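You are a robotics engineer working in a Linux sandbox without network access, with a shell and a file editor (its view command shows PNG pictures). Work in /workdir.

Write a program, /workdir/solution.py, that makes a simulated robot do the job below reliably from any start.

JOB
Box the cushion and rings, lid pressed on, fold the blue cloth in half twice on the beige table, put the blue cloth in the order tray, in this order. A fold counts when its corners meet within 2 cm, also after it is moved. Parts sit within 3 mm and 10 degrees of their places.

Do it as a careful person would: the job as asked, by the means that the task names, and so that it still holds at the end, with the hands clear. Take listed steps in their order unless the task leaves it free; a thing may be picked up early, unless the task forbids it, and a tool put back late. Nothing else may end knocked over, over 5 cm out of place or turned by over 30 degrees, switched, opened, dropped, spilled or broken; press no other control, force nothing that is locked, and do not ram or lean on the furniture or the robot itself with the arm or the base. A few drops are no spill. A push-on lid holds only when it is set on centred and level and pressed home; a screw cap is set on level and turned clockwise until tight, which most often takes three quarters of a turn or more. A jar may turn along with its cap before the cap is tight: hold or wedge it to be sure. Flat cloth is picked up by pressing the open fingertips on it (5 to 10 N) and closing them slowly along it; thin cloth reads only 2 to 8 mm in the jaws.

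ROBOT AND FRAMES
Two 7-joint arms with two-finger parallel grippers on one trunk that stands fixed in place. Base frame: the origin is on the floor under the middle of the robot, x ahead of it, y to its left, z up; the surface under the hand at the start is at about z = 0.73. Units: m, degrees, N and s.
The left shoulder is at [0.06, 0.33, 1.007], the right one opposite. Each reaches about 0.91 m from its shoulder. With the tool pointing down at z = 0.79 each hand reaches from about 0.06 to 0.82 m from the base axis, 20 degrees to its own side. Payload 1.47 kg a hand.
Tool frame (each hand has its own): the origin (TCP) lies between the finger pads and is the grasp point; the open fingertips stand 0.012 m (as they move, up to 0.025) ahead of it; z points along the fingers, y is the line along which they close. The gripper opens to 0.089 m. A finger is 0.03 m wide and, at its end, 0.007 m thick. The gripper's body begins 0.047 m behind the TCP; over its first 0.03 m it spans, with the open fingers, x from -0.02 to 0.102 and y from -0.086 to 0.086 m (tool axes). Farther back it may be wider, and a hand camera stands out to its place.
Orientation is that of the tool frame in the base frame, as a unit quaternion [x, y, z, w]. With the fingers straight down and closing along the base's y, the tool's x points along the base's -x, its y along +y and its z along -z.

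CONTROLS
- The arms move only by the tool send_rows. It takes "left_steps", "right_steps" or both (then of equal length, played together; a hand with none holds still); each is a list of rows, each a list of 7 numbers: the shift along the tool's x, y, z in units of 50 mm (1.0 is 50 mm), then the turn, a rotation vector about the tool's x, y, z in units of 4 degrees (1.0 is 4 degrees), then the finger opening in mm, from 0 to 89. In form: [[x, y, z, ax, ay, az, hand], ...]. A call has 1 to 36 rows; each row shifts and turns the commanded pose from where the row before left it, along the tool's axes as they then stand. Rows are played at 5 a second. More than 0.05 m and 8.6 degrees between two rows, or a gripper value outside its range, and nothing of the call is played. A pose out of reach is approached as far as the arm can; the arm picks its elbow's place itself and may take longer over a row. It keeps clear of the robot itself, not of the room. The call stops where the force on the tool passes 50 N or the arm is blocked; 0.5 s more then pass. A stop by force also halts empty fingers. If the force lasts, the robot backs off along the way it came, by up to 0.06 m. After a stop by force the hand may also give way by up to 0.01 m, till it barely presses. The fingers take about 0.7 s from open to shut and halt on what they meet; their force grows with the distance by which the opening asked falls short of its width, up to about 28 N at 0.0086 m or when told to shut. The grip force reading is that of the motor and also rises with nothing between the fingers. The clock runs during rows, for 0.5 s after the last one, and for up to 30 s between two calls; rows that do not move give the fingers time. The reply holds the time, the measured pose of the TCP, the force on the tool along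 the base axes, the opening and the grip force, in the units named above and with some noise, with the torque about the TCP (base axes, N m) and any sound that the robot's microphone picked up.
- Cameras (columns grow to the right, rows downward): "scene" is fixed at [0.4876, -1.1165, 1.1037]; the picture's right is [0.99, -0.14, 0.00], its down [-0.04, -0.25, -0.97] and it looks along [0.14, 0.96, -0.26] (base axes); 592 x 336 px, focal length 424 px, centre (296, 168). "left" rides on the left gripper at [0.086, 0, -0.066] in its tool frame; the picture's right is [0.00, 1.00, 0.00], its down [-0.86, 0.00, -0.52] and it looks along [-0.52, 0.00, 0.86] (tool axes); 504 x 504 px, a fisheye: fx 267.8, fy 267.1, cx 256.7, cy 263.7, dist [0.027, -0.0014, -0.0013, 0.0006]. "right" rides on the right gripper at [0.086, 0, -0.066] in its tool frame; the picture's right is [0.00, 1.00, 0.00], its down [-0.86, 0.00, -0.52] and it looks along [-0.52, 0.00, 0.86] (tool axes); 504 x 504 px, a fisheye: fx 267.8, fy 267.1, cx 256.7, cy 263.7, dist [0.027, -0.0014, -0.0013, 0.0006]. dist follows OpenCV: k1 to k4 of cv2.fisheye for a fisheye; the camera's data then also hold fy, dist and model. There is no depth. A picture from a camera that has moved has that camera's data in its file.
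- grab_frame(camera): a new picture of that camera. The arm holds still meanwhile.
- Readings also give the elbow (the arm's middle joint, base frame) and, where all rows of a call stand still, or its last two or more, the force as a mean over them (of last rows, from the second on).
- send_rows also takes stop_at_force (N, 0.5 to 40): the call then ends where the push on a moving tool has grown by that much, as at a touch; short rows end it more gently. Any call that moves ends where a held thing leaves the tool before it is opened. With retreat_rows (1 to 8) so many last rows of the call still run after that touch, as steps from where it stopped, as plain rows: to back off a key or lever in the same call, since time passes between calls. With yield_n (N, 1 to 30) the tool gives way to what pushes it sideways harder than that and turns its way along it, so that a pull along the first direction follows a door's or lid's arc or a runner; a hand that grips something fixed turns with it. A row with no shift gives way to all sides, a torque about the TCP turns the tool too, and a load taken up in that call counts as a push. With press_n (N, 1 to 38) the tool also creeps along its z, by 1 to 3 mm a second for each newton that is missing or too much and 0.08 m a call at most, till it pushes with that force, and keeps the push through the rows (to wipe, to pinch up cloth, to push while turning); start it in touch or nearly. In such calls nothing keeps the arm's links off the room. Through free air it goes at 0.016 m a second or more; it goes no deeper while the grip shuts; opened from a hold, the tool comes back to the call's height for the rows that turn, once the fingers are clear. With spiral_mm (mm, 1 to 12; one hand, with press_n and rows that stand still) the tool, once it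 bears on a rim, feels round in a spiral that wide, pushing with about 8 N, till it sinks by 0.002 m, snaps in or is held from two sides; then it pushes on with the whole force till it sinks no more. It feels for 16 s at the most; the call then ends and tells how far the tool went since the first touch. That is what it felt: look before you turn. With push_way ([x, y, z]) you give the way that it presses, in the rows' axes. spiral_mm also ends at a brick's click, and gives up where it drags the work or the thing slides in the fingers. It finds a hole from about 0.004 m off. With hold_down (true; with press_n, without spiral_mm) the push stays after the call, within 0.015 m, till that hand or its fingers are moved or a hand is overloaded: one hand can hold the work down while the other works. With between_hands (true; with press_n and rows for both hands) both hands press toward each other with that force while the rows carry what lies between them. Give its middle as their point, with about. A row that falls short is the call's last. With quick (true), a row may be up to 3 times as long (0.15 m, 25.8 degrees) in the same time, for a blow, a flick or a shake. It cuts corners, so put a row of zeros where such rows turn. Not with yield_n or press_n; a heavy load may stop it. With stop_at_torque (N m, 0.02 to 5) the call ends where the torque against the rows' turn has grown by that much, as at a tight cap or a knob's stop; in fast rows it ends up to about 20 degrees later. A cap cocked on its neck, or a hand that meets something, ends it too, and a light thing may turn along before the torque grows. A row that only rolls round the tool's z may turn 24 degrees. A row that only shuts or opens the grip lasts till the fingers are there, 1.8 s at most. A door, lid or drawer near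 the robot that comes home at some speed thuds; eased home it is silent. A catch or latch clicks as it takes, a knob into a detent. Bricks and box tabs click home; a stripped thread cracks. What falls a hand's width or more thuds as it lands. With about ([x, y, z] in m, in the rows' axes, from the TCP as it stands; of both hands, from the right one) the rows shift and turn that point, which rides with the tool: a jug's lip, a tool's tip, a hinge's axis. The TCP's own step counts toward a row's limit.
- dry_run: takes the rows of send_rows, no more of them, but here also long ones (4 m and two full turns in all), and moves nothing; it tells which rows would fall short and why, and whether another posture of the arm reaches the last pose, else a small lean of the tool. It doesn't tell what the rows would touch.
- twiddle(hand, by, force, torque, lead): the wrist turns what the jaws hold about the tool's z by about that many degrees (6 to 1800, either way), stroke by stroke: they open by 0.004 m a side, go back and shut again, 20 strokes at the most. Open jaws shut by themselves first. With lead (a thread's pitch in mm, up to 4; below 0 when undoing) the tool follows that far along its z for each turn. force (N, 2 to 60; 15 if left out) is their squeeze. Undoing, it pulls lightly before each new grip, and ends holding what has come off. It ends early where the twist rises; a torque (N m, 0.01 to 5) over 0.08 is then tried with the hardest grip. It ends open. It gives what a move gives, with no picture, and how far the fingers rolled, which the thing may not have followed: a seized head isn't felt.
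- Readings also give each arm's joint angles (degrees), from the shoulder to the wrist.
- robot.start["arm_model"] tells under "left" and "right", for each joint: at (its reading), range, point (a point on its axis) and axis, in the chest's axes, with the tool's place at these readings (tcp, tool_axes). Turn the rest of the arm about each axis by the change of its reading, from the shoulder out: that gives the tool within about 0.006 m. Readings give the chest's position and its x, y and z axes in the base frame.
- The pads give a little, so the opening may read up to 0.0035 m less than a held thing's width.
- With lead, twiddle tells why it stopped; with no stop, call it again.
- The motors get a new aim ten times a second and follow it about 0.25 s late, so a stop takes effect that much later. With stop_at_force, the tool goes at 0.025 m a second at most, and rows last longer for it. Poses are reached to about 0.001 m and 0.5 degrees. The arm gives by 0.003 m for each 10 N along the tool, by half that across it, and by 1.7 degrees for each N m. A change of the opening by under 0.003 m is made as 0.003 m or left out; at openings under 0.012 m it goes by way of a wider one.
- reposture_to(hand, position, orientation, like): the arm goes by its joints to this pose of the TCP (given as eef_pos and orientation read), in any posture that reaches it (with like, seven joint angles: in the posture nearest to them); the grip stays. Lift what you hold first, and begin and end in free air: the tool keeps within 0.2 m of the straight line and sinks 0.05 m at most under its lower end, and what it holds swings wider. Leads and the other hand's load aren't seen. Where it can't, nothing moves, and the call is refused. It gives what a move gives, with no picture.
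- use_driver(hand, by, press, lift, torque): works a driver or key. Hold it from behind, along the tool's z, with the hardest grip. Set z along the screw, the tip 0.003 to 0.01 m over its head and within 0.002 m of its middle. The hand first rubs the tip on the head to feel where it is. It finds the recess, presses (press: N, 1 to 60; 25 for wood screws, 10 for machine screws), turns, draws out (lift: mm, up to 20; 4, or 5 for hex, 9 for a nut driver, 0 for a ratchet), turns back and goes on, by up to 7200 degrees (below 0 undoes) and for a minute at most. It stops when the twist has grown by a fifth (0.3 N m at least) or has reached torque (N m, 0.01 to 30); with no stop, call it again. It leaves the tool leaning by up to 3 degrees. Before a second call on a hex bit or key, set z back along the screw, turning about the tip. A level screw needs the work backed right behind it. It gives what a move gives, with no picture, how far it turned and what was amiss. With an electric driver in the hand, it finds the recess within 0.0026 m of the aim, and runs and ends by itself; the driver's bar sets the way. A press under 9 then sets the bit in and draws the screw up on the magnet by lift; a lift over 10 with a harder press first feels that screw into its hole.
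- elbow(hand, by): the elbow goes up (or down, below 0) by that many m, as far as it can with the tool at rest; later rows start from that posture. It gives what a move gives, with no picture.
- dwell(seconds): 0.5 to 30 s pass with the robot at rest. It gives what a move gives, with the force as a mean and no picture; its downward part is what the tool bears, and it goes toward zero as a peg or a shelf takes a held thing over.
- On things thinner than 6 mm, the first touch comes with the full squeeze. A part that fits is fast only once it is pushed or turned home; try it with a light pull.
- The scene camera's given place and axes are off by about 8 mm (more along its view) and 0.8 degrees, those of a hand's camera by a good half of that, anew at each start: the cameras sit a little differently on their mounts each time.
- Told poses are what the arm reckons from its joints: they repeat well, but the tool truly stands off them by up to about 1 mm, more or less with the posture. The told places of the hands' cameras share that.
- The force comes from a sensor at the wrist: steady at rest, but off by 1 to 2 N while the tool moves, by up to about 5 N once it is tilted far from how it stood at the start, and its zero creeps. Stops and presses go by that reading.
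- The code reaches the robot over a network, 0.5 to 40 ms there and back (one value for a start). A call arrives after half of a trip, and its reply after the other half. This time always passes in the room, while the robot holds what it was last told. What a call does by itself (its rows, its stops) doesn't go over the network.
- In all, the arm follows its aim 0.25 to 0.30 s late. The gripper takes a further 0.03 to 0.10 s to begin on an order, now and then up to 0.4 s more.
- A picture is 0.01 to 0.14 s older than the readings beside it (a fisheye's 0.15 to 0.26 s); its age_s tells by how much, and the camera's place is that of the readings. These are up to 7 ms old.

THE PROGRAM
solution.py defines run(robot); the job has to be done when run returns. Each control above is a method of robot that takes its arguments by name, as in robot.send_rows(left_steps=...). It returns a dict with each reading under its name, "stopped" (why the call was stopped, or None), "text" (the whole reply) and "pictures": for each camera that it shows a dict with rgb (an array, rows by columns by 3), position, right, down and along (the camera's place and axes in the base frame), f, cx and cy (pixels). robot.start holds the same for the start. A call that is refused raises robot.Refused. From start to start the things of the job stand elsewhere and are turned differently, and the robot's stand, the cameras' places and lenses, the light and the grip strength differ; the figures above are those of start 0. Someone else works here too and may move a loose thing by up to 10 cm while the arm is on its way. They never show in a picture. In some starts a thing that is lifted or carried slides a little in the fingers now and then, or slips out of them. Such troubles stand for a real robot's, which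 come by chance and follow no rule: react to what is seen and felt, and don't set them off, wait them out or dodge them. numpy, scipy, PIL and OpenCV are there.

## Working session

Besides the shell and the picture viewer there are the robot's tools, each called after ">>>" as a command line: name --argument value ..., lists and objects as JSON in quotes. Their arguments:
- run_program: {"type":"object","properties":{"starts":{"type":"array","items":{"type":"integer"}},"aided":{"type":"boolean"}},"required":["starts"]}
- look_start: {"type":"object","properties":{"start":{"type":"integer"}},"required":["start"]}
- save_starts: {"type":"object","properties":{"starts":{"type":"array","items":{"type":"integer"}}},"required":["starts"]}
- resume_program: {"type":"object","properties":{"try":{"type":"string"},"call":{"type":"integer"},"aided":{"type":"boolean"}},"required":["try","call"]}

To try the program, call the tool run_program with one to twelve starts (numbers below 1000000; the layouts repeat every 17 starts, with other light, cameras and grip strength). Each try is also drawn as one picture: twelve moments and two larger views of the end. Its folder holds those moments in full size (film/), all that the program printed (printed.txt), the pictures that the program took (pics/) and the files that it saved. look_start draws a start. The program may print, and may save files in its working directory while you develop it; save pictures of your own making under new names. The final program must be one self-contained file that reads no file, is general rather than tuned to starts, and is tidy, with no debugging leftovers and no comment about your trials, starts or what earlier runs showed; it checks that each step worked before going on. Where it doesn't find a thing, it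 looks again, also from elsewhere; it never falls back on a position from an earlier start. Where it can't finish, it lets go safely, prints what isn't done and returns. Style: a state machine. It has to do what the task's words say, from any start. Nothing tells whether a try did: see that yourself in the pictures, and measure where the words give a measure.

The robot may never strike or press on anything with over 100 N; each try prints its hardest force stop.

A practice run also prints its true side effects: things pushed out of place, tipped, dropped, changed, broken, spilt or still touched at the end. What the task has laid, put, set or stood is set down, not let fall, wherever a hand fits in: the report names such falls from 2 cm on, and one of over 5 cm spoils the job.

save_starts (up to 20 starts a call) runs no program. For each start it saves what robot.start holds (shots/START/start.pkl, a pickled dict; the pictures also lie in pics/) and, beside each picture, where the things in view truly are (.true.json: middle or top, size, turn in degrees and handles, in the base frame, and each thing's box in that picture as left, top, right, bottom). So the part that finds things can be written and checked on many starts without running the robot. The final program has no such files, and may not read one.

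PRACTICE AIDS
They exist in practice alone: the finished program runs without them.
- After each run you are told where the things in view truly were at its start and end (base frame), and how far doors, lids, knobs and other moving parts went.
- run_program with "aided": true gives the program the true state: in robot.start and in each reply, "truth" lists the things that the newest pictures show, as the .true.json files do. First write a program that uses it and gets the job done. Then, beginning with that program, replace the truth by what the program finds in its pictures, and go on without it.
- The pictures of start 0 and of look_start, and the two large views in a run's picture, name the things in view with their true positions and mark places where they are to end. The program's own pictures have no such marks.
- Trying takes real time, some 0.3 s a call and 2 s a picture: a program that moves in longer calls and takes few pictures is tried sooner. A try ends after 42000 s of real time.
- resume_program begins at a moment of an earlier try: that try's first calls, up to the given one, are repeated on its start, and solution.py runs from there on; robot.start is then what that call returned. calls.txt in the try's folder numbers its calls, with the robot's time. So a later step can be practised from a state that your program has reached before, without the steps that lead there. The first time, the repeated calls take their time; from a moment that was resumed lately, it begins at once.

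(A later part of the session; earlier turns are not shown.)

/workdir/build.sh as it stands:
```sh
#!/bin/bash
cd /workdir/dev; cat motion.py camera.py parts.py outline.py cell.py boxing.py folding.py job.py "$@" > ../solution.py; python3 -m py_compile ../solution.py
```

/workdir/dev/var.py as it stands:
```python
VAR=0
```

```bash
cd /workdir && cat dev/outline.py dev/cell.py dev/camera.py
```

```text
# --------------------------------------------------------------------------
# The cloth's outline
# --------------------------------------------------------------------------

CLOTH_SIDE = 0.30


def cloth_pixels(view):
    return ((view.blue > 0.21) & (view.green > 0.06) & (view.blue > 0.6 * view.green)).astype(np.float32)


class Leg:
    """The straight stretch of an outline that begins at a vertex."""

    def __init__(self, rim):
        away = np.maximum.accumulate(np.linalg.norm(rim - rim[0], axis=1))
        self.length = 0.05
        for _ in range(4):
            points = rim[(away > 0.008) & (away < max(self.length - 0.008, 0.025))]
            self.origin = points.mean(0)
            self.way = np.linalg.svd(points - self.origin, full_matrices=False)[2][0]
            self.way *= np.sign(self.way @ (self.origin - rim[0]))
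            off = np.abs((rim - self.origin) @ [-self.way[1], self.way[0]])
            self.length = away[np.argmax((off > 0.006) & (away > 0.015))]


class Corner:
    """A vertex of the outline, with the straight legs on both its sides."""

    def __init__(self, rim, index):
        rim = np.roll(rim, -index, 0)
        self.p = rim[0]
        self.legs = first, second = Leg(rim), Leg(np.roll(rim[::-1], 1, 0))
        self.inward = unit(first.way + second.way)
        self.angle = (heading(second.way) - heading(first.way)) % 360
        self.sharp = False
        if 55 < self.angle < 125:
            share = np.linalg.solve(np.stack([first.way, -second.way], 1), second.origin - first.origin)[0]
            meet = first.origin + share * first.way
            away = np.linalg.norm(rim - meet, axis=1)
            self.sharp = away.min() < np.interp(min(first.length, second.length), [0.06, 0.14], [0.009, 0.02])
            if self.sharp:
                self.p = meet if away.min() < 0.009 else rim[np.argmin(away)]

    @property
    def clean(self):
        """Whether it looks like one of the cloth's own corners, lying flat."""
        return self.sharp and abs(self.angle - 90) < 13 and min(leg.length for leg in self.legs) > 0.05


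class Outline:
    """The cloth as seen from above. Its rim and its corners run anticlockwise."""

    def __init__(self, view, around):
        grid, z = Grid(around, 0.4, 0.001), TABLE_Z + 0.002
        mask = (grid.warp(view, cloth_pixels(view), z) > 0.5) & (view.table.depth(grid.points(z)) > -0.015)
        mask = ndimage.binary_fill_holes(largest(ndimage.binary_opening(mask, iterations=2)))
        self.cover = mask.sum() * grid.cell ** 2 / CLOTH_SIDE ** 2
        self.found = self.cover > 0.06
        if not self.found:
            return
        contour = max(cv2.findContours(mask.astype(np.uint8), cv2.RETR_EXTERNAL, cv2.CHAIN_APPROX_NONE)[0], key=len)
        self.rim = grid.to_xy(contour[:, 0])
        self.inside = grid.to_xy(np.argwhere(mask)[::3, ::-1])
        self.centre = self.inside.mean(0)
        vertices = grid.to_xy(cv2.approxPolyDP(contour, 0.004 / grid.cell, True)[:, 0])
        corners = [Corner(self.rim, np.argmin(np.linalg.norm(self.rim - p, axis=1))) for p in vertices]
        self.corners = [corner for corner in corners if corner.angle < 150]

    def inward(self, point, radius=0.045):
        near = self.inside[np.linalg.norm(self.inside - point, axis=1) < radius]
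        return unit((near.mean(0) if len(near) else self.centre) - point)

    def farthest(self, point):
        return self.rim[np.argmax(np.linalg.norm(self.rim - point, axis=1))]

    def hems(self):
        """Pairs of clean corners with a straight side of the cloth's length between them."""
        clean = [corner for corner in self.corners if corner.clean]
        return [(a, b) for a in clean for b in clean
                if abs(np.linalg.norm(b.p - a.p) - CLOTH_SIDE) < 0.035 and a.legs[0].way @ unit(b.p - a.p) > 0.98
                and b.legs[1].way @ unit(a.p - b.p) > 0.98]


class Quad:
    """Four straight sides fitted to an outline, anticlockwise from the near right corner.

    Its flaw is the greatest distance between it and the outline.
    """

    def __init__(self, outline):
        rim = outline.rim
        yaw = nearest_angle(long_side(rim)[3], 0, 90)
        marks = [np.argmax(rim @ direction(yaw + turn)) for turn in (225, 315, 45, 135)]
        normals, offsets = [], []
        for k in range(4):
            side = np.roll(rim, -marks[k], 0)[:max(8, (marks[(k + 1) % 4] - marks[k]) % len(rim))]
            side = side[len(side) // 12:len(side) - len(side) // 12]
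            normals.append(np.linalg.svd(side - side.mean(0), full_matrices=False)[2][1])
            offsets.append(normals[-1] @ side.mean(0))
        self.corners = np.array([np.linalg.lstsq([normals[k - 1], normals[k]], [offsets[k - 1], offsets[k]],
                                                 rcond=None)[0] for k in range(4)])
        ends = np.roll(self.corners, -1, 0)
        self.middles, self.sides = (self.corners + ends) / 2, np.linalg.norm(ends - self.corners, axis=1)
        apart = np.linalg.norm(np.linspace(self.corners, ends, 120).reshape(-1, 1, 2) - rim[::2], axis=2)
        self.flaw = max(apart.min(0).max(), apart.min(1).max())

    def measures(self, length, width, within):
        """Whether it is a rectangle of this size, length along x and width along y."""
        return self.flaw < 0.015 and np.abs(self.sides - (length, width, length, width)).max() < within


# --------------------------------------------------------------------------
# The work cell: the arms, the right hand's camera and what stands fixed
# --------------------------------------------------------------------------

class Cell:
    TRAVEL_Z = TABLE_Z + 0.105
    PARK = {"left": Pose((0.40, 0.34, 1.03), 180), "right": Pose((0.42, -0.33, 1.03), 180)}

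    def __init__(self, robot):
        self.rig = Rig(robot)
        self.mount = np.zeros(6)
        self.table = Table()
        self.board = None
        self.tray = None

    def look(self, hand="right"):
        """A view from a hand's camera. Only the right one is calibrated."""
        if hand == "right":
            return View(self.rig.picture(hand), self.mount, self.table, self.table.colour)
        return View(self.rig.picture(hand), np.zeros(6), self.table)

    def rise(self, hand):
        """Lifts an empty hand straight up to a safe height."""
        for _ in range(3):
            now = self.rig.pose(hand)
            if now.p[2] > self.TRAVEL_Z - 0.003 or self.rig.move(hand, now.at_height(self.TRAVEL_Z), step=0.02):
                return

    def travel(self, hand, goal, jaw=None):
        """Goes up to a safe height, across, and down to the goal."""
        now = self.rig.pose(hand)
        path = [now.at_height(self.TRAVEL_Z)] if now.p[2] < self.TRAVEL_Z - 0.003 else []
        path += [goal.at_height(self.TRAVEL_Z)] if goal.p[2] < self.TRAVEL_Z else []
        if not self.rig.move(hand, *path, goal, jaw=jaw, rest=2):
            raise Trouble(self.rig.reading["stopped"] or f"the {hand} hand cannot reach its place")

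    def look_from(self, pose):
        self.travel("right", pose)
        return self.look()


# --------------------------------------------------------------------------
# Cameras and colours
# --------------------------------------------------------------------------

class View:
    """A picture from a hand camera, with the camera's mounting error taken out.

    The error is a shift (m) and a rotation vector, both in the camera's axes.
    Colours are taken against the table's: level is the log of the brightness,
    green that of green over red, and blue that of blue over green.
    """

    def __init__(self, picture, mount, table, colour=None):
        self.table = table
        self.rgb = np.ascontiguousarray(picture["rgb"])
        self.told_p = np.array(picture["position"], float)
        u, _, vt = np.linalg.svd(np.stack([picture[k] for k in ("right", "down", "along")], 1))
        self.told_R = u @ vt
        self.focal = np.array([picture["f"], picture.get("fy", picture["f"])], float)
        self.centre = np.array([picture["cx"], picture["cy"]], float)
        self.dist = np.array(picture["dist"], float)
        self.remount(mount)
        self.white = self.table_colour()
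        if colour is not None:
            self.white = colour * self.white[1] / colour[1]
        self.colour = self.rgb.astype(np.float32) / self.white
        logs = np.log(cv2.GaussianBlur(self.colour, (0, 0), 0.8) + 0.025)
        self.level = logs[..., 1]
        self.green = logs[..., 1] - logs[..., 0]
        self.blue = logs[..., 2] - logs[..., 1]

    def table_colour(self):
        """The bare table's colour: that of the brighter part of what lies under the camera."""
        pixels = Grid(self.p, 0.2, 0.004).warp(self, self.rgb, TABLE_Z).reshape(-1, 3).astype(np.float32)
        return np.median(pixels[pixels.sum(1) >= np.percentile(pixels.sum(1), 70)], axis=0) + 1

    def remount(self, mount):
        self.p = self.told_p + self.told_R @ mount[:3]
        self.R = self.told_R @ rotation(mount[3:])

    def bend(self, angle):
        k, square = self.dist, angle * angle
        return angle * (1 + square * (k[0] + square * (k[1] + square * (k[2] + square * k[3]))))

    def project(self, points):
        local = (np.asarray(points) - self.p) @ self.R
        radius = np.hypot(local[..., 0], local[..., 1]) + 1e-12
        scale = self.bend(np.arctan2(radius, local[..., 2])) / radius
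        return self.centre + self.focal * local[..., :2] * scale[..., None]

    def rays(self, pixels):
        flat = (np.asarray(pixels, float) - self.centre) / self.focal
        radius = np.linalg.norm(flat, axis=-1) + 1e-12
        angle = radius.copy()
        for _ in range(6):
            angle += radius - self.bend(angle)
        local = np.concatenate([flat * (np.sin(angle) / radius)[..., None], np.cos(angle)[..., None]], -1)
        return local @ self.R.T

    def on_plane(self, pixels, z):
        rays = self.rays(pixels)
        return self.p + rays * ((z - self.p[2]) / np.minimum(rays[..., 2], -1e-3))[..., None]

    def sample(self, image, pixels):
        pixels = np.asarray(pixels, np.float32)
        return cv2.remap(image, pixels[..., 0], pixels[..., 1], cv2.INTER_LINEAR)


class Grid:
    """A square raster on a level plane: rows run along x, columns along y."""

    def __init__(self, centre, half, cell):
        self.cell = cell
        self.size = int(round(2 * half / cell))
        self.origin = np.asarray(centre, float)[:2] - half

    def points(self, z):
        steps = np.arange(self.size) * self.cell
        return np.stack(np.broadcast_arrays(self.origin[0] + steps[:, None], self.origin[1] + steps[None, :], z), -1)

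    def to_xy(self, pixels):
        return self.origin + np.asarray(pixels, float)[..., ::-1] * self.cell

    def to_pixels(self, xy):
        return ((np.asarray(xy, float)[..., :2] - self.origin) / self.cell)[..., ::-1]

    def warp(self, view, image, z):
        return view.sample(image, view.project(self.points(z)))

    def shown(self, view, z):
        return self.warp(view, np.ones_like(view.level), z) > 0.99


def flatten(eye, points, z):
    """Where points appear on a level plane, seen from the eye."""
    return eye[:2] + (points[..., :2] - eye[:2]) * ((z - eye[2]) / (points[..., 2] - eye[2]))[..., None]


def blobs(mask):
    labels, count = ndimage.label(mask)
    return [labels == k + 1 for k in range(count)]


def largest(mask):
    labels, count = ndimage.label(mask)
    return labels == 1 + np.argmax(np.bincount(labels.ravel())[1:]) if count else mask


def bare_table(view, grid):
    """Where the view shows a top of the table's or the board's colour."""
    level, green, blue = (grid.warp(view, image, TABLE_Z) for image in (view.level, view.green, view.blue))
    like = (np.abs(green) < 0.09) & (np.abs(blue - 0.02) < 0.14) & (level > -1.2) & grid.shown(view, TABLE_Z)
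    return largest(ndimage.binary_opening(like, iterations=max(1, int(0.005 / grid.cell))))


class Table:
    """The table's colour, and its near and right edges as far as views from high up have shown them."""

    def __init__(self):
        self.colour = None
        self.corner = np.full(2, np.inf)

    def extend(self, view):
        if self.colour is None:
            self.colour = view.white
        grid = Grid(view.p, 0.36, 0.002)
        level, green, blue = (grid.warp(view, image, TABLE_Z) for image in (view.level, view.green, view.blue))
        plain = (np.abs(green) < 0.06) & (np.abs(blue) < 0.08) & (level > -0.6)
        plain = largest(ndimage.binary_opening(plain & grid.shown(view, TABLE_Z), iterations=3))
        if not plain.any():
            return
        for axis in (0, 1):
            count = plain.sum(1 - axis)
            begins = ndimage.median_filter(count, 9) > 0.3 * count.max()
            self.corner[axis] = min(self.corner[axis], grid.origin[axis] + grid.cell * np.argmax(begins))

    def depth(self, xy):
        """How far points lie inside these edges."""
        return (np.asarray(xy)[..., :2] - self.corner).min(-1)


def on_table(view, grid, z):
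    """Where the grid has the table for its background."""
    return view.table.depth(flatten(view.p, grid.points(z), TABLE_Z)) > 0.008
```

```bash
cd /workdir && for f in p4 p7 full spy spyc ctx mkctx r1; do echo "#### $f"; cat dev/$f.py; done; cat var.sh sumlog.sh rec.py
```

```text
#### p4
def run(robot):
    job=restore(robot); F=job.folding
    op,slant,shift,op2=((56,38,0,56),(46,45,0.004,46),(64,25,0,64))[VAR]
    try:
        F.outline=F.observe(); LAST['state']='first_fold'
        right,_,left,_=Quad(F.outline).middles+(shift,0); across=unit(left-right)
        F.pinch({"right": Grip.near(right, across, 0.022), "left": Grip.near(left, -across, 0.022)},{"right": 0, "left": 0}, op)
        F.lay_doubled(F.lane+(0.14,0),180,{"left": -90, "right": 90},slant)
        F.outline=F.observe(); LAST['state']='second_fold'
        _,far,_,near=Quad(F.outline).middles; F.withdraw({"right": Cell.PARK["right"]})
        F.pinch({"left": Grip((near + far) / 2, heading(far - near))}, {"left": 0}, op2)
        F.lay_doubled(F.lane+(0.15,0.05),90,{"left": 0},slant)
        F.observe()
    except Trouble as e: print('TROUBLE',e)
    finally: finish()
#### p7
SH=[]
def show(F,tag,box=(20,190,130,330)):
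    fr=F.rig.robot.grab_frame(camera='scene'); C=np.array(cloth_of(fr)['own_corners']); SH.append(cv2.resize(fr['pictures']['scene']['rgb'][box[0]:box[1],box[2]:box[3],::-1],(400,340)))
    h=F.rig.pose('left').yaw-Y0[0] if F.held or tag=='free' else 0
    print(tag,(((C[1:]-C[0])@turn_z(h))*1000).round().astype(int).tolist(),'max',round(1000*max(np.linalg.norm(a-b) for a in C for b in C)),'w',F.rig.width('left'))
Y0=[0]
def run(robot):
    job=restore(robot); F=job.folding; rig=F.rig; tray=F.cell.tray
    try:
        F.outline=F.observe(); q=Quad(F.outline); c=q.corners; show(F,'start'); F.withdraw({'right':Cell.PARK['right']})
        op,depth,slant,force=((38,0.033,6,6),(30,0.025,8,6),(50,0.045,5,6))[VAR]
        along=heading(c[2]-c[3]); inward=along-90; way=nearest_angle(tray.yaw,90,90); h='left'
        xy=q.middles[2]+(depth-op/2000)*direction(inward); yaw=F.wrist_yaw(h,Grip(xy,along),0)
        F.go({h:[reaching(h,at(xy,F.CLEAR_Z),yaw),tilted(at(xy,TABLE_Z+0.04),yaw,inward,slant)]},jaw=op)
        rig.move(h,tilted(at(xy,TABLE_Z),yaw,inward,slant),step=0.012,stop_at_force=4); rig.press([h],force,3)
        def cam(): SH.append(cv2.resize(rig.picture(h)['rgb'][170:383,130:380,::-1],(400,340)))
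        cam()
        jaws=[*np.linspace(op,13,round((op-13)/4)+1),4,0]; side=np.sign(rig.pose(h).R[:2,1]@direction(inward))
        rows=[[0,side*(a-b)/100,0,0,0,0,b] for a,b in zip(jaws,jaws[1:])]; rows[-2][6]=0; rows[-1][1]=0
        rig.send({h:rows[:-2]},press_n=force); cam(); rig.send({h:rows[-2:]},press_n=force)
        if rig.squeeze(h)<14: rig.shut(h)
        F.held[h]=yaw-along; Y0[0]=rig.pose(h).yaw; rig.move(h,rig.pose(h).shifted(0.02*UP),step=0.01,rest=1); cam(); show(F,'pinched')
        hang=F.hang
        def hang2(*a): r=hang(*a); show(F,'hang'); cam(); return r
        F.hang=hang2
        F.lay_doubled(tray.middle+0.055*direction(way),way,{'left':way-90},25,rim=0.028); show(F,'free'); SH.pop()
        F.outline=Outline(F.find_tray(),tray.middle); print(_obs(F,rig,F.outline)); SH.append(cv2.resize(TOP['im'][70:410,60:460],(400,340)))
    except Trouble as e: print('TROUBLE',e)
    finally:
        while len(SH)%4: SH.append(SH[0]*0)
        cv2.imwrite('sheet.png',np.vstack([np.hstack(SH[i:i+4]) for i in range(0,len(SH),4)])); finish()
#### full
def run(robot):
    sys.stdout=open('log.txt','w',1)
    job=Job(robot); capped(job,11)
    Folding.FOLD_OPENING=[40,30][int(abs(robot.start['pictures']['scene']['position'][0])*10000)%2]; print('FOLD_OPENING',Folding.FOLD_OPENING)
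    try: job.run()
    finally: finish()
#### spy


# ---- debugging (development only) ----
import sys, time, pickle, functools
T0=time.time(); SPY={'pics':[]}
NAMES={'box':'ring box','lid':'ring box lid','cushion':'ring cushion','ring':'copper ring'}
def thing(r,name): return [t for t in (r.get('truth') or []) if t['name']==name]
def vs(rig,b):
    if b is None: return 'None'
    T=thing(getattr(rig,'frame',{}),NAMES[b.shape.name]); s=f'{b.shape.name} {b.p.round(4)} yaw {b.yaw:.1f} tilt {b.tilt:.1f} sup {b.support:.2f}'
    if T:
        t=min(T,key=lambda t:np.linalg.norm(t['centre']-b.p)); s+=f" err {((b.p-t['centre'])*1000).round(1)} {(b.yaw-t['yaw']+90)%180-90:.1f} truetilt {t['tilt']}"
    return s
def spy(cls,name,after):
    f=getattr(cls,name)
    @functools.wraps(f)
    def g(self,*a,**k):
        r=f(self,*a,**k); rig=getattr(self,'rig',self); m=after(self,rig,r,*a)
        if m: print(f"{rig.reading['time']:6.1f} {name}",m)
        return r
    setattr(cls,name,g)
def _send(s,rig,r,*a):
    R=rig.reading; x={k:v for k,v in R.items() if 'as much as was asked' not in str(v) and not k.startswith(('left_','right_','chest','left joints','right joints','stops so')) and k not in('time','stopped','text','pictures','truth')}
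    st=R['stopped'] if R['stopped'] and 'as much as was asked' not in R['stopped'] else ''
    return f'{x} {st}' if x or st else None
spy(Rig,'send',_send)
def _pic(s,rig,r,*a):
    SPY['pics'].append((rig.reading['time'],a[0],r,rig.frame.get('truth'),{k:v for k,v in rig.reading.items() if k not in('pictures','truth','text')}))
spy(Rig,'picture',_pic)
spy(Rig,'shut',lambda s,rig,r,h,*a:f"w {rig.width(h)} F {rig.reading[h+'_grasp_force']}")
spy(Boxing,'measure',lambda s,rig,r,*a:vs(rig,r))
spy(Boxing,'see_held',lambda s,rig,r,*a:vs(rig,r)+f" inhand {(rig.pose('right').R.T@(r.p-rig.pose('right').p)*1000).round(1)} was {(a[0].p*1000).round(1)}")
spy(Boxing,'find_box',lambda s,rig,r,*a:vs(rig,s.box))
spy(Boxing,'sink',lambda s,rig,r,*a:f"short {r*1000:.1f} off {((rig.pose('right').p-a[0].p)[:2]*1000).round(1)} stop {rig.stopped}")
spy(Boxing,'enter_by_corner',lambda s,rig,r,*a:f"stop {rig.stopped} F {rig.force('right')}")
spy(Boxing,'empty_pockets',lambda s,rig,r,*a:str(r))
spy(Boxing,'free_place',lambda s,rig,r,*a:str(r))
spy(Boxing,'calibrate',lambda s,rig,r,*a:f'{(s.cell.mount[:3]*1000).round(1)} {np.degrees(s.cell.mount[3:]).round(2)}')
#### spyc
TOP={'n':0,'im':None}
def cloth_of(r):
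    t=thing(r,'blue cloth'); return t[0] if t else None
def tpx(q): return (int((q[1]-TOP['c'][1])*1000+260),int((q[0]-TOP['c'][0])*1000+240))
def tsave(): cv2.imwrite(f"top{TOP['n']:02d}.png",TOP['im'])
def _obs(s,rig,o,*a):
    _,cam,pic=SPY['pics'][-1][:3]
    v=View(pic,s.cell.mount,s.cell.table) if cam=='right' else View(pic,np.zeros(6),s.cell.table)
    TOP['c']=c=s.lane+(0.16,0) if cam=='right' else s.cell.tray.middle; g=Grid(c,0.26,0.001)
    im=g.warp(v,v.rgb,0.732)[20:500,:,::-1].copy(); TOP['im']=im; TOP['n']+=1
    if not o.found: tsave(); return 'not found'
    for k in o.corners:
        if k.clean:
            for l in k.legs: cv2.line(im,tpx(k.p),tpx(k.p+l.way*l.length),(255,255,255),1)
    t=cloth_of(rig.frame); m=f'top{TOP["n"]} cover {o.cover:.2f}'; Q=Quad(o)
    if t:
        C=np.array(t['own_corners'])
        for i,q in enumerate(C): cv2.circle(im,tpx(q),3,(0,0,255),-1); cv2.putText(im,str(i),(tpx(q)[0]+4,tpx(q)[1]),0,0.6,(0,255,255),2)
        if Q.flaw<0.02: m+=f" true {(np.linalg.norm(C-np.roll(C,1,0),axis=1)*1000).round().astype(int)} diag {(np.linalg.norm(C[:2]-C[2:],axis=1)*1000).round().astype(int)}"
    if Q.flaw<0.02: m+=f" quad {(Q.sides*1000).round().astype(int)} flaw {Q.flaw*1000:.0f}"
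    cv2.putText(im,f"{TOP['n']} f{s.folds}",(5,20),0,0.8,(0,255,255),2); tsave()
    return m
spy(Folding,'observe',_obs)
REC=[]; LAST={'state':'','w':{},'lev':{},'m0':{},'ey':0}
def rec(rig,tag,**k):
    if LAST['state'] not in ('first_fold','second_fold','deliver'): return
    fr=rig.robot.grab_frame(camera='scene'); t=cloth_of(fr)
    REC.append(dict(k,t=rig.reading['time'],state=LAST['state'],tag=tag,top=TOP['n'],C=np.array(t['own_corners']) if t else None,im=fr['pictures']['scene']['rgb'],
                    tips={h:rig.pose(h).p+0.025*rig.pose(h).R[:,2] for h in SHOULDER},yaw={h:rig.pose(h).yaw for h in SHOULDER},w={h:rig.width(h) for h in SHOULDER}))
for _n in ('hang','lay','let_go'): spy(Folding,_n,lambda s,rig,r,*a,n=_n:rec(rig,n))
spy(Folding,'lay_doubled',lambda s,rig,r,*a:rec(rig,'let_go'))
def _state(n):
    f=getattr(Folding,n)
    def g(self):
        LAST['state']=n; LAST['ey']=0
        try: return f(self)
        finally:
            LAST['state']=''
            if LAST['ey']>0.42: print(f"   elbow y up to {LAST['ey']:.3f}")
    setattr(Folding,n,g)
for _n in ('size_up','draw_out','open_out','turn_out','first_fold','second_fold','deliver'): _state(_n)
def _bal(rig,h):
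    R=rig.pose(h).R; f=R.T@(rig.force(h)-LAST['m0'][h][0]); m=R.T@(np.array(rig.reading[h+'_moment'])-LAST['m0'][h][1])
    return f"{(m[0]+0.024*f[1])/(0.0235*max(3,-f[2])):+.1f}/{np.degrees(R.T@rig.pose(h).lean)[0]:.1f}"
_snd=Rig.send
def snd(self,rows,**o):
    if o.get('stop_at_force')==6: LAST['m0']={h:(self.force(h),np.array(self.reading[h+'_moment'])) for h in rows}; LAST['lev']={h:'' for h in rows}
    r=_snd(self,rows,**o); LAST['ey']=max(LAST['ey'],self.reading['left_elbow'][1])
    if o.get('press_n')==Folding.PINCH_N:
        for h in rows:
            if rows[h][-1][6]==0: LAST['w'][h]=self.width(h)
            elif rows[h][0][6]==rows[h][-1][6] and h in LAST['m0']: LAST['lev'][h]+=' '+_bal(self,h)
    return r
Rig.send=snd
_le=Rig.lift_elbow
def le(self,h):
    a=self.reading; _le(self,h)
    if self.reading is not a: print(f"{self.reading['time']:6.1f} elbow {h} {a[h+'_elbow']} -> {self.reading[h+'_elbow']} tcp {np.round(a[h+'_eef_pos'],2)}")
Rig.lift_elbow=le
_pinch=Folding.pinch
def pinch(self,grips,*a,**k):
    for h,g in grips.items():
        d=direction(g.inward+90)*0.02; cv2.line(TOP['im'],tpx(g.xy-d),tpx(g.xy+d),(0,255,0),2); cv2.putText(TOP['im'],h[0],tpx(g.xy+0.012),0,0.6,(0,255,0),2)
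    tsave()
    rec(self.rig,'before',grips={h:(g.xy,g.inward) for h,g in grips.items()})
    try:
        _pinch(self,grips,*a,**k); rec(self.rig,'pinched')
    finally: print(f"{self.rig.reading['time']:6.1f} pinch",*[f"{h[0]} {LAST['w'].get(h,0)*1000:.1f}>{self.rig.width(h)*1000:.1f}mm {self.rig.squeeze(h):.0f}N {LAST['lev'].get(h,'')}" for h in grips])
Folding.pinch=pinch
spy(Folding,'stretch',lambda s,rig,r,*a:f"{a[1]:.3f} -> {r:.3f}")
def _lane(s,rig,r,*a):
    cell=s.cell; t=[x for x in thing(rig.frame,'order tray')]; T=cell.tray
    print('CTX',repr((cell.mount.tolist(),cell.table.colour.tolist(),cell.table.corner.tolist(),(cell.board.middle.tolist(),*(2*cell.board.half).tolist(),cell.board.yaw))))
    SPY['picsA']=SPY['pics']; SPY['pics']=SPY['pics'][-1:]
    return f"lane {s.lane.round(3)} tray {T.middle.round(3)} {T.half.round(3)} {T.yaw%90:.1f}"+(f" true {t[0].get('top',t[0].get('centre'))} {t[0]['yaw']%90}" if t else '')
spy(Folding,'find_lane',_lane)
_insp=Folding.inspect
def insp(self):
    try: return _insp(self)
    finally: print(f"{self.rig.reading['time']:6.1f} inspect",_obs(self,self.rig,self.outline),f"in tray {self.cell.tray.distance(self.outline.rim).max():.3f}" if self.outline.found else '')
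Folding.inspect=insp
spy(Rig,'unwind',lambda s,rig,r,h:None)
def finish():
    print('END',round(time.time()-T0)); pickle.dump(SPY['pics'],open('spy.pkl','wb')); pickle.dump(REC,open('rec.pkl','wb')); pickle.dump(SPY.get('picsA',[]),open('spya.pkl','wb')); sys.stdout=sys.__stdout__
def capped(job,minutes):
    for n in ('draw out','turn out','size up'):
        st=job.states[n]
        def step(f=st.step,st=st,n=n):
            if time.time()-T0>60*minutes and (n!='size up' or not job.folding.folds):
                st.tries=0; raise Trouble('out of time')
            return f()
        st.step=step
#### ctx
CTX={(0.488, -1.116, 1.104): (([0.00270161669815917, -0.004691014188579713, 0.0015692595736939484, 0.004748411175302664, 0.006245256800014563, -0.002726061026181028], [168.0, 152.0, 131.0], [0.19049999999999995, -0.5083536101906986], ([0.3597295880317688, -0.2918955683708191], 0.24113914370536804, 0.2021961361169815, 89.30972290039062)), [0.19, 0.018], [0.429, 0.35], [0.12, 0.118], 77.1), (0.74, -1.036, 1.139): (([-0.003771868711031235, 0.0009407470426671678, 0.0004572048606778917, 0.009329376364421318, 0.005285674354330359, 0.0016265292620406848], [171.0, 157.0, 133.0], [0.19249999999999995, -0.4615], ([0.3576447367668152, -0.2565653324127197], 0.23961347341537476, 0.19778849184513092, -87.24089813232422)), [0.192, 0.074], [0.418, 0.432], [0.124, 0.119], 16.8), (0.12, -0.812, 1.25): (([0.0013465300300514722, 0.001350970602886496, -0.0035599309241945705, -0.0029416225102240684, 0.011305288516636317, 0.0015339412789116607], [220.0, 192.0, 158.0], [0.29980000000000007, -0.3541999999999999], ([0.5043401718139648, -0.14770974218845367], 0.2417096346616745, 0.2080952376127243, -86.51068115234375)), [0.3, 0.174], [0.478, 0.53], [0.121, 0.12], 64.0), (0.108, -1.306, 1.237):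 (([0.00010964272728375155, -0.0021198262338003294, -0.00010528629688612313, 0.0034290292124422987, 0.00015902809038082996, 0.0003509150525670192], [195.0, 172.0, 141.0], [0.24160000000000004, -0.41079999999999994], ([0.41234999895095825, -0.19830000400543213], 0.2370000183582306, 0.19949999451637268, 90.0)), [0.242, 0.133], [0.44, 0.496], [0.121, 0.12], 73.7), (0.775, -0.974, 1.221): (([0.0031761485152867574, 0.0015230810747517427, 0.004309878353963091, -0.0027851853592417717, -0.0026665524964980467, -0.00583350365928834], [213.0, 191.0, 161.0], [0.2483, -0.41209999999999997], ([0.3858913779258728, -0.21252697706222534], 0.2378070056438446, 0.20398999750614166, -84.05313873291016)), [0.248, 0.127], [0.44, 0.486], [0.122, 0.12], 75.3), (0.141, -0.974, 1.089): (([-0.0006681784176773702, 0.005075043190348862, 0.00862379107217984, -0.0008407115798851974, 0.010633350177976219, 0.0031229229923748626], [190.0, 175.0, 139.0], [0.203, -0.4079], ([0.3692437708377838, -0.19431808590888977], 0.2439255565404892, 0.19985496997833252, 86.9872055053711)), [0.203, 0.147], [0.386, 0.491], [0.121, 0.121], 85.4), (0.253, -0.994, 1.313): (([-0.002468690730226015, 0.00035144913784535665, -0.013308269909447565, -0.006158490997417142, 0.012352604369357674, 0.003052169084787301], [160.0, 156.0, 136.0], [0.25260000000000005, -0.4557], ([0.41660770773887634, -0.21437010169029236], 0.23123852908611298, 0.19602477550506592, -87.3974609375)), [0.253, 0.064], [0.436, 0.38], [0.12, 0.118], 81.3), (-0.046, -1.015, 1.175): (([0.002873445881444819, -0.001682228193449173, -0.00551193125032171, -0.0035944006307076035, 0.0072308735880467, 0.004672652180452874], [208.0, 184.0, 156.0], [0.19860000000000005, -0.5500999999999999], ([0.36205172538757324, -0.3289206922054291], 0.23359622061252594, 0.19413498044013977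, 86.63353729248047)), [0.199, -0.079], [0.421, 0.262], [0.121, 0.119], 64.4), (0.473, -0.997, 1.224): (([-0.00029766006642936455, 0.003318019558499683, 0.00032716273479472516, -0.006681681663502404, 0.009454171675500745, -0.004968568442640699], [131.0, 116.0, 93.0], [0.20700000000000002, -0.4072], ([0.38648998737335205, -0.15352001786231995], 0.24160818755626678, 0.20110803842544556, -74.93150329589844)), [0.207, 0.131], [0.381, 0.445], [0.116, 0.115], 80.0), (0.672, -1.011, 1.158): (([-0.0009281993794122641, 0.00038868003041777537, -0.005273734896783048, 0.00046521296339198246, -0.00401792579621436, -0.004440745949018747], [214.0, 189.0, 163.0], [0.2976000000000001, -0.4120999999999999], ([0.49005207419395447, -0.18755264580249786], 0.23331673443317413, 0.19785283505916595, 83.21100616455078)), [0.298, 0.142], [0.535, 0.474], [0.121, 0.12], 4.2), (0.205, -0.963, 1.389): (([0.0010642239795322862, -0.002099849855681097, -0.001277962740463818, -0.0019402310835764792, 0.0004914880005976135, -0.0010155795613527388], [163.0, 154.0, 134.0], [0.24650000000000002, -0.4598], ([0.3785499930381775, -0.24234996736049652], 0.23630191385746002, 0.1971866488456726, -85.60128784179688)), [0.247, 0.069], [0.448, 0.417], [0.118, 0.118], 58.4), (0.191, -0.933, 1.212): (([0.0010601047990418569, -0.002575614680634721, 0.00562195609667251, 0.0016455337157043257, 0.012596070394641135, -0.005651635415733434], [205.0, 181.0, 153.0], [0.29430000000000006, -0.4088], ([0.5106576681137085, -0.14567530155181885], 0.24609389901161194, 0.22200170159339905, -86.5317611694336)), [0.294, 0.111], [0.532, 0.446], [0.118, 0.118], 67.4), (0.601, -1.064, 1.296): (([0.00099690007195883, 0.004299068883808106, -0.001992621868314031, -0.0018108065374324034, 0.004820007988602412, -0.003281098375684523], [195.0, 166.0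, 134.0], [0.2016, -0.5061], ([0.38995835185050964, -0.2801758348941803], 0.23661218583583832, 0.19147253036499023, 81.41637420654297)), [0.202, 0.062], [0.365, 0.396], [0.119, 0.118], 86.8)}
def restore(robot):
    sys.stdout=open('log.txt','w',1)
    job=Job(robot); cell,F=job.cell,job.folding
    p=np.array(robot.grab_frame(camera='scene')['pictures']['scene']['position'])
    c,lane,tm,th,ty=CTX[min(CTX,key=lambda k:np.linalg.norm(p-k))]
    cell.mount=np.array(c[0]); cell.table.colour=np.array(c[1],np.float32); cell.table.corner=np.array(c[2]); cell.board=Patch(*c[3])
    cell.tray=Patch(tm,2*th[0],2*th[1],ty); F.lane=np.array([max(c[2][0]+0.08,0.33),lane[1]])
    print('CTX',repr(c)); print(f'lane {F.lane} tray {np.array(tm)} {np.array(th)} {ty}')
    return job
#### mkctx
import glob,re,json,numpy as np
D={}
for r in sorted(glob.glob('/workdir/runs/*/log.txt')):
    log=open(r).read(); m=re.search(r'CTX (.*)',log); l=re.search(r'lane \[(.*?)\] tray \[(.*?)\] \[(.*?)\] (\S+)',log)
    j=glob.glob(r[:-7]+'pics/000_scene.json')
    if m and l and j:
        f=lambda s:[float(x) for x in s.split()]
        D[tuple(np.round(json.load(open(j[0]))['position'],3).tolist())]=(eval(m.group(1)),f(l.group(1)),f(l.group(2)),f(l.group(3)),float(l.group(4)))
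open('/workdir/dev/ctx.py','w').write('CTX='+repr(D)+'''
def restore(robot):
    sys.stdout=open('log.txt','w',1)
    job=Job(robot); cell,F=job.cell,job.folding
    p=np.array(robot.grab_frame(camera='scene')['pictures']['scene']['position'])
    c,lane,tm,th,ty=CTX[min(CTX,key=lambda k:np.linalg.norm(p-k))]
    cell.mount=np.array(c[0]); cell.table.colour=np.array(c[1],np.float32); cell.table.corner=np.array(c[2]); cell.board=Patch(*c[3])
    cell.tray=Patch(tm,2*th[0],2*th[1],ty); F.lane=np.array([max(c[2][0]+0.08,0.33),lane[1]])
    print('CTX',repr(c)); print(f'lane {F.lane} tray {np.array(tm)} {np.array(th)} {ty}')
    return job
''')
print(len(D))
#### r1
def run(robot):
    job=restore(robot); capped(job,14)
    try: job.run('size up')
    finally: finish()
#!/bin/bash
echo "VAR=$1" > /workdir/dev/var.py; shift; /workdir/build.sh spy.py spyc.py ctx.py var.py "$@"
#!/bin/bash
# usage: sumlog.sh NNN
for d in /workdir/runs/$1_start*; do echo "== $(basename $d) $(grep END $d/log.txt | cut -c1-14)"; grep -E "TROUBLE|send|Error" $d/log.txt | grep -v "snap'" | cut -c1-${2:-140} | uniq -c | head -${3:-6}; done
import sys,glob,pickle,numpy as np,itertools
for r in sorted(glob.glob(f'runs/{sys.argv[1]}*/rec.pkl')):
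    R=pickle.load(open(r,'rb')); line=''
    for e in R:
        C=e['C']
        if e['tag']=='before':
            if line: print(line)
            line=f"{r.split('/')[1][9:]:>6} top{e['top']} {e['state'][:6]}"; pairs=None
            if C is None: continue
            if e['state']=='first_fold':
                o=np.argsort(C[:,1]); pairs=[tuple(sorted(p,key=lambda i:C[i,0])) for p in (o[:2],o[2:])]
                g=e['grips']; line+=' off '+str([int(round(1000*(np.linalg.norm(C[b,:2]-g[h][0])-np.linalg.norm(C[a,:2]-g[h][0])))) for (a,b),h in zip(pairs,('right','left'))])+' len '+str([int(1000*np.linalg.norm(C[a]-C[b])) for a,b in pairs])
            elif e['state']=='second_fold':
                o=np.argsort(C[:,1]); rt=sorted(o[:2],key=lambda i:C[i,2]); lf=sorted(o[2:],key=lambda i:(i-rt[0])%2==0); order=[lf[0],lf[1],rt[1],rt[0]]; pairs=[(order[0],k) for k in order[1:]]
            else: pairs=[(order[0],k) for k in order[1:]] if 'order' in dir() else [(0,1),(0,2),(0,3)]
            if e['state']!='deliver': continue
        if C is None or pairs is None: continue
        if e['tag']=='pinched': line+=' w '+'/'.join(f'{1000*w:.1f}' for w in e['w'].values() if w<0.02); continue
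        if e['tag']=='lay': continue
        line+=f" | {e['tag'][:4]} "+' '.join(','.join(str(int(round(v))) for v in 1000*(C[b]-C[a])[:3 if e['tag']=='hang' else 2]) for a,b in pairs)
        if e['tag']=='let_go' and e['state']!='first_fold': line+=f" MAX {max(np.linalg.norm(a-b) for a,b in itertools.combinations(C,2))*1000:.0f}"
    if line: print(line)
```

```bash
cd /workdir; ls runs | tail -22; for n in 029 032 033; do python3 rec.py $n; done 2>&1 | cut -c1-250
```

```text
025_start7
026_start7
027_start7
028_start7
029_start10
029_start11
029_start12
029_start2
029_start3
029_start4
029_start5
029_start6
029_start8
029_start9
030_start3
031_start6
032_start3
033_start3
034_start3
035_start3
036_start3
037_start3
     3 top1 first_ off [9, 13] len [307, 306] w 2.4/2.4 | hang 24,-3,-27 11,9,-1 | let_ 40,6 14,11
     3 top2 second
     3 top3 second w 3.2 | hang -14,42,-6 25,-6,-9 -15,-18,-30 | let_ -9,53 28,-26 -15,-40 MAX 93
     3 top1 first_ off [9, 13] len [307, 306] w 3.5/2.4 | hang 32,-10,-9 27,-16,-16 | let_ 19,-10 20,-5
     3 top2 second w 3.2/16.5 | hang 14,5,7 12,-42,14 10,-7,21 | let_ 26,18 34,10 13,18 MAX 35
```

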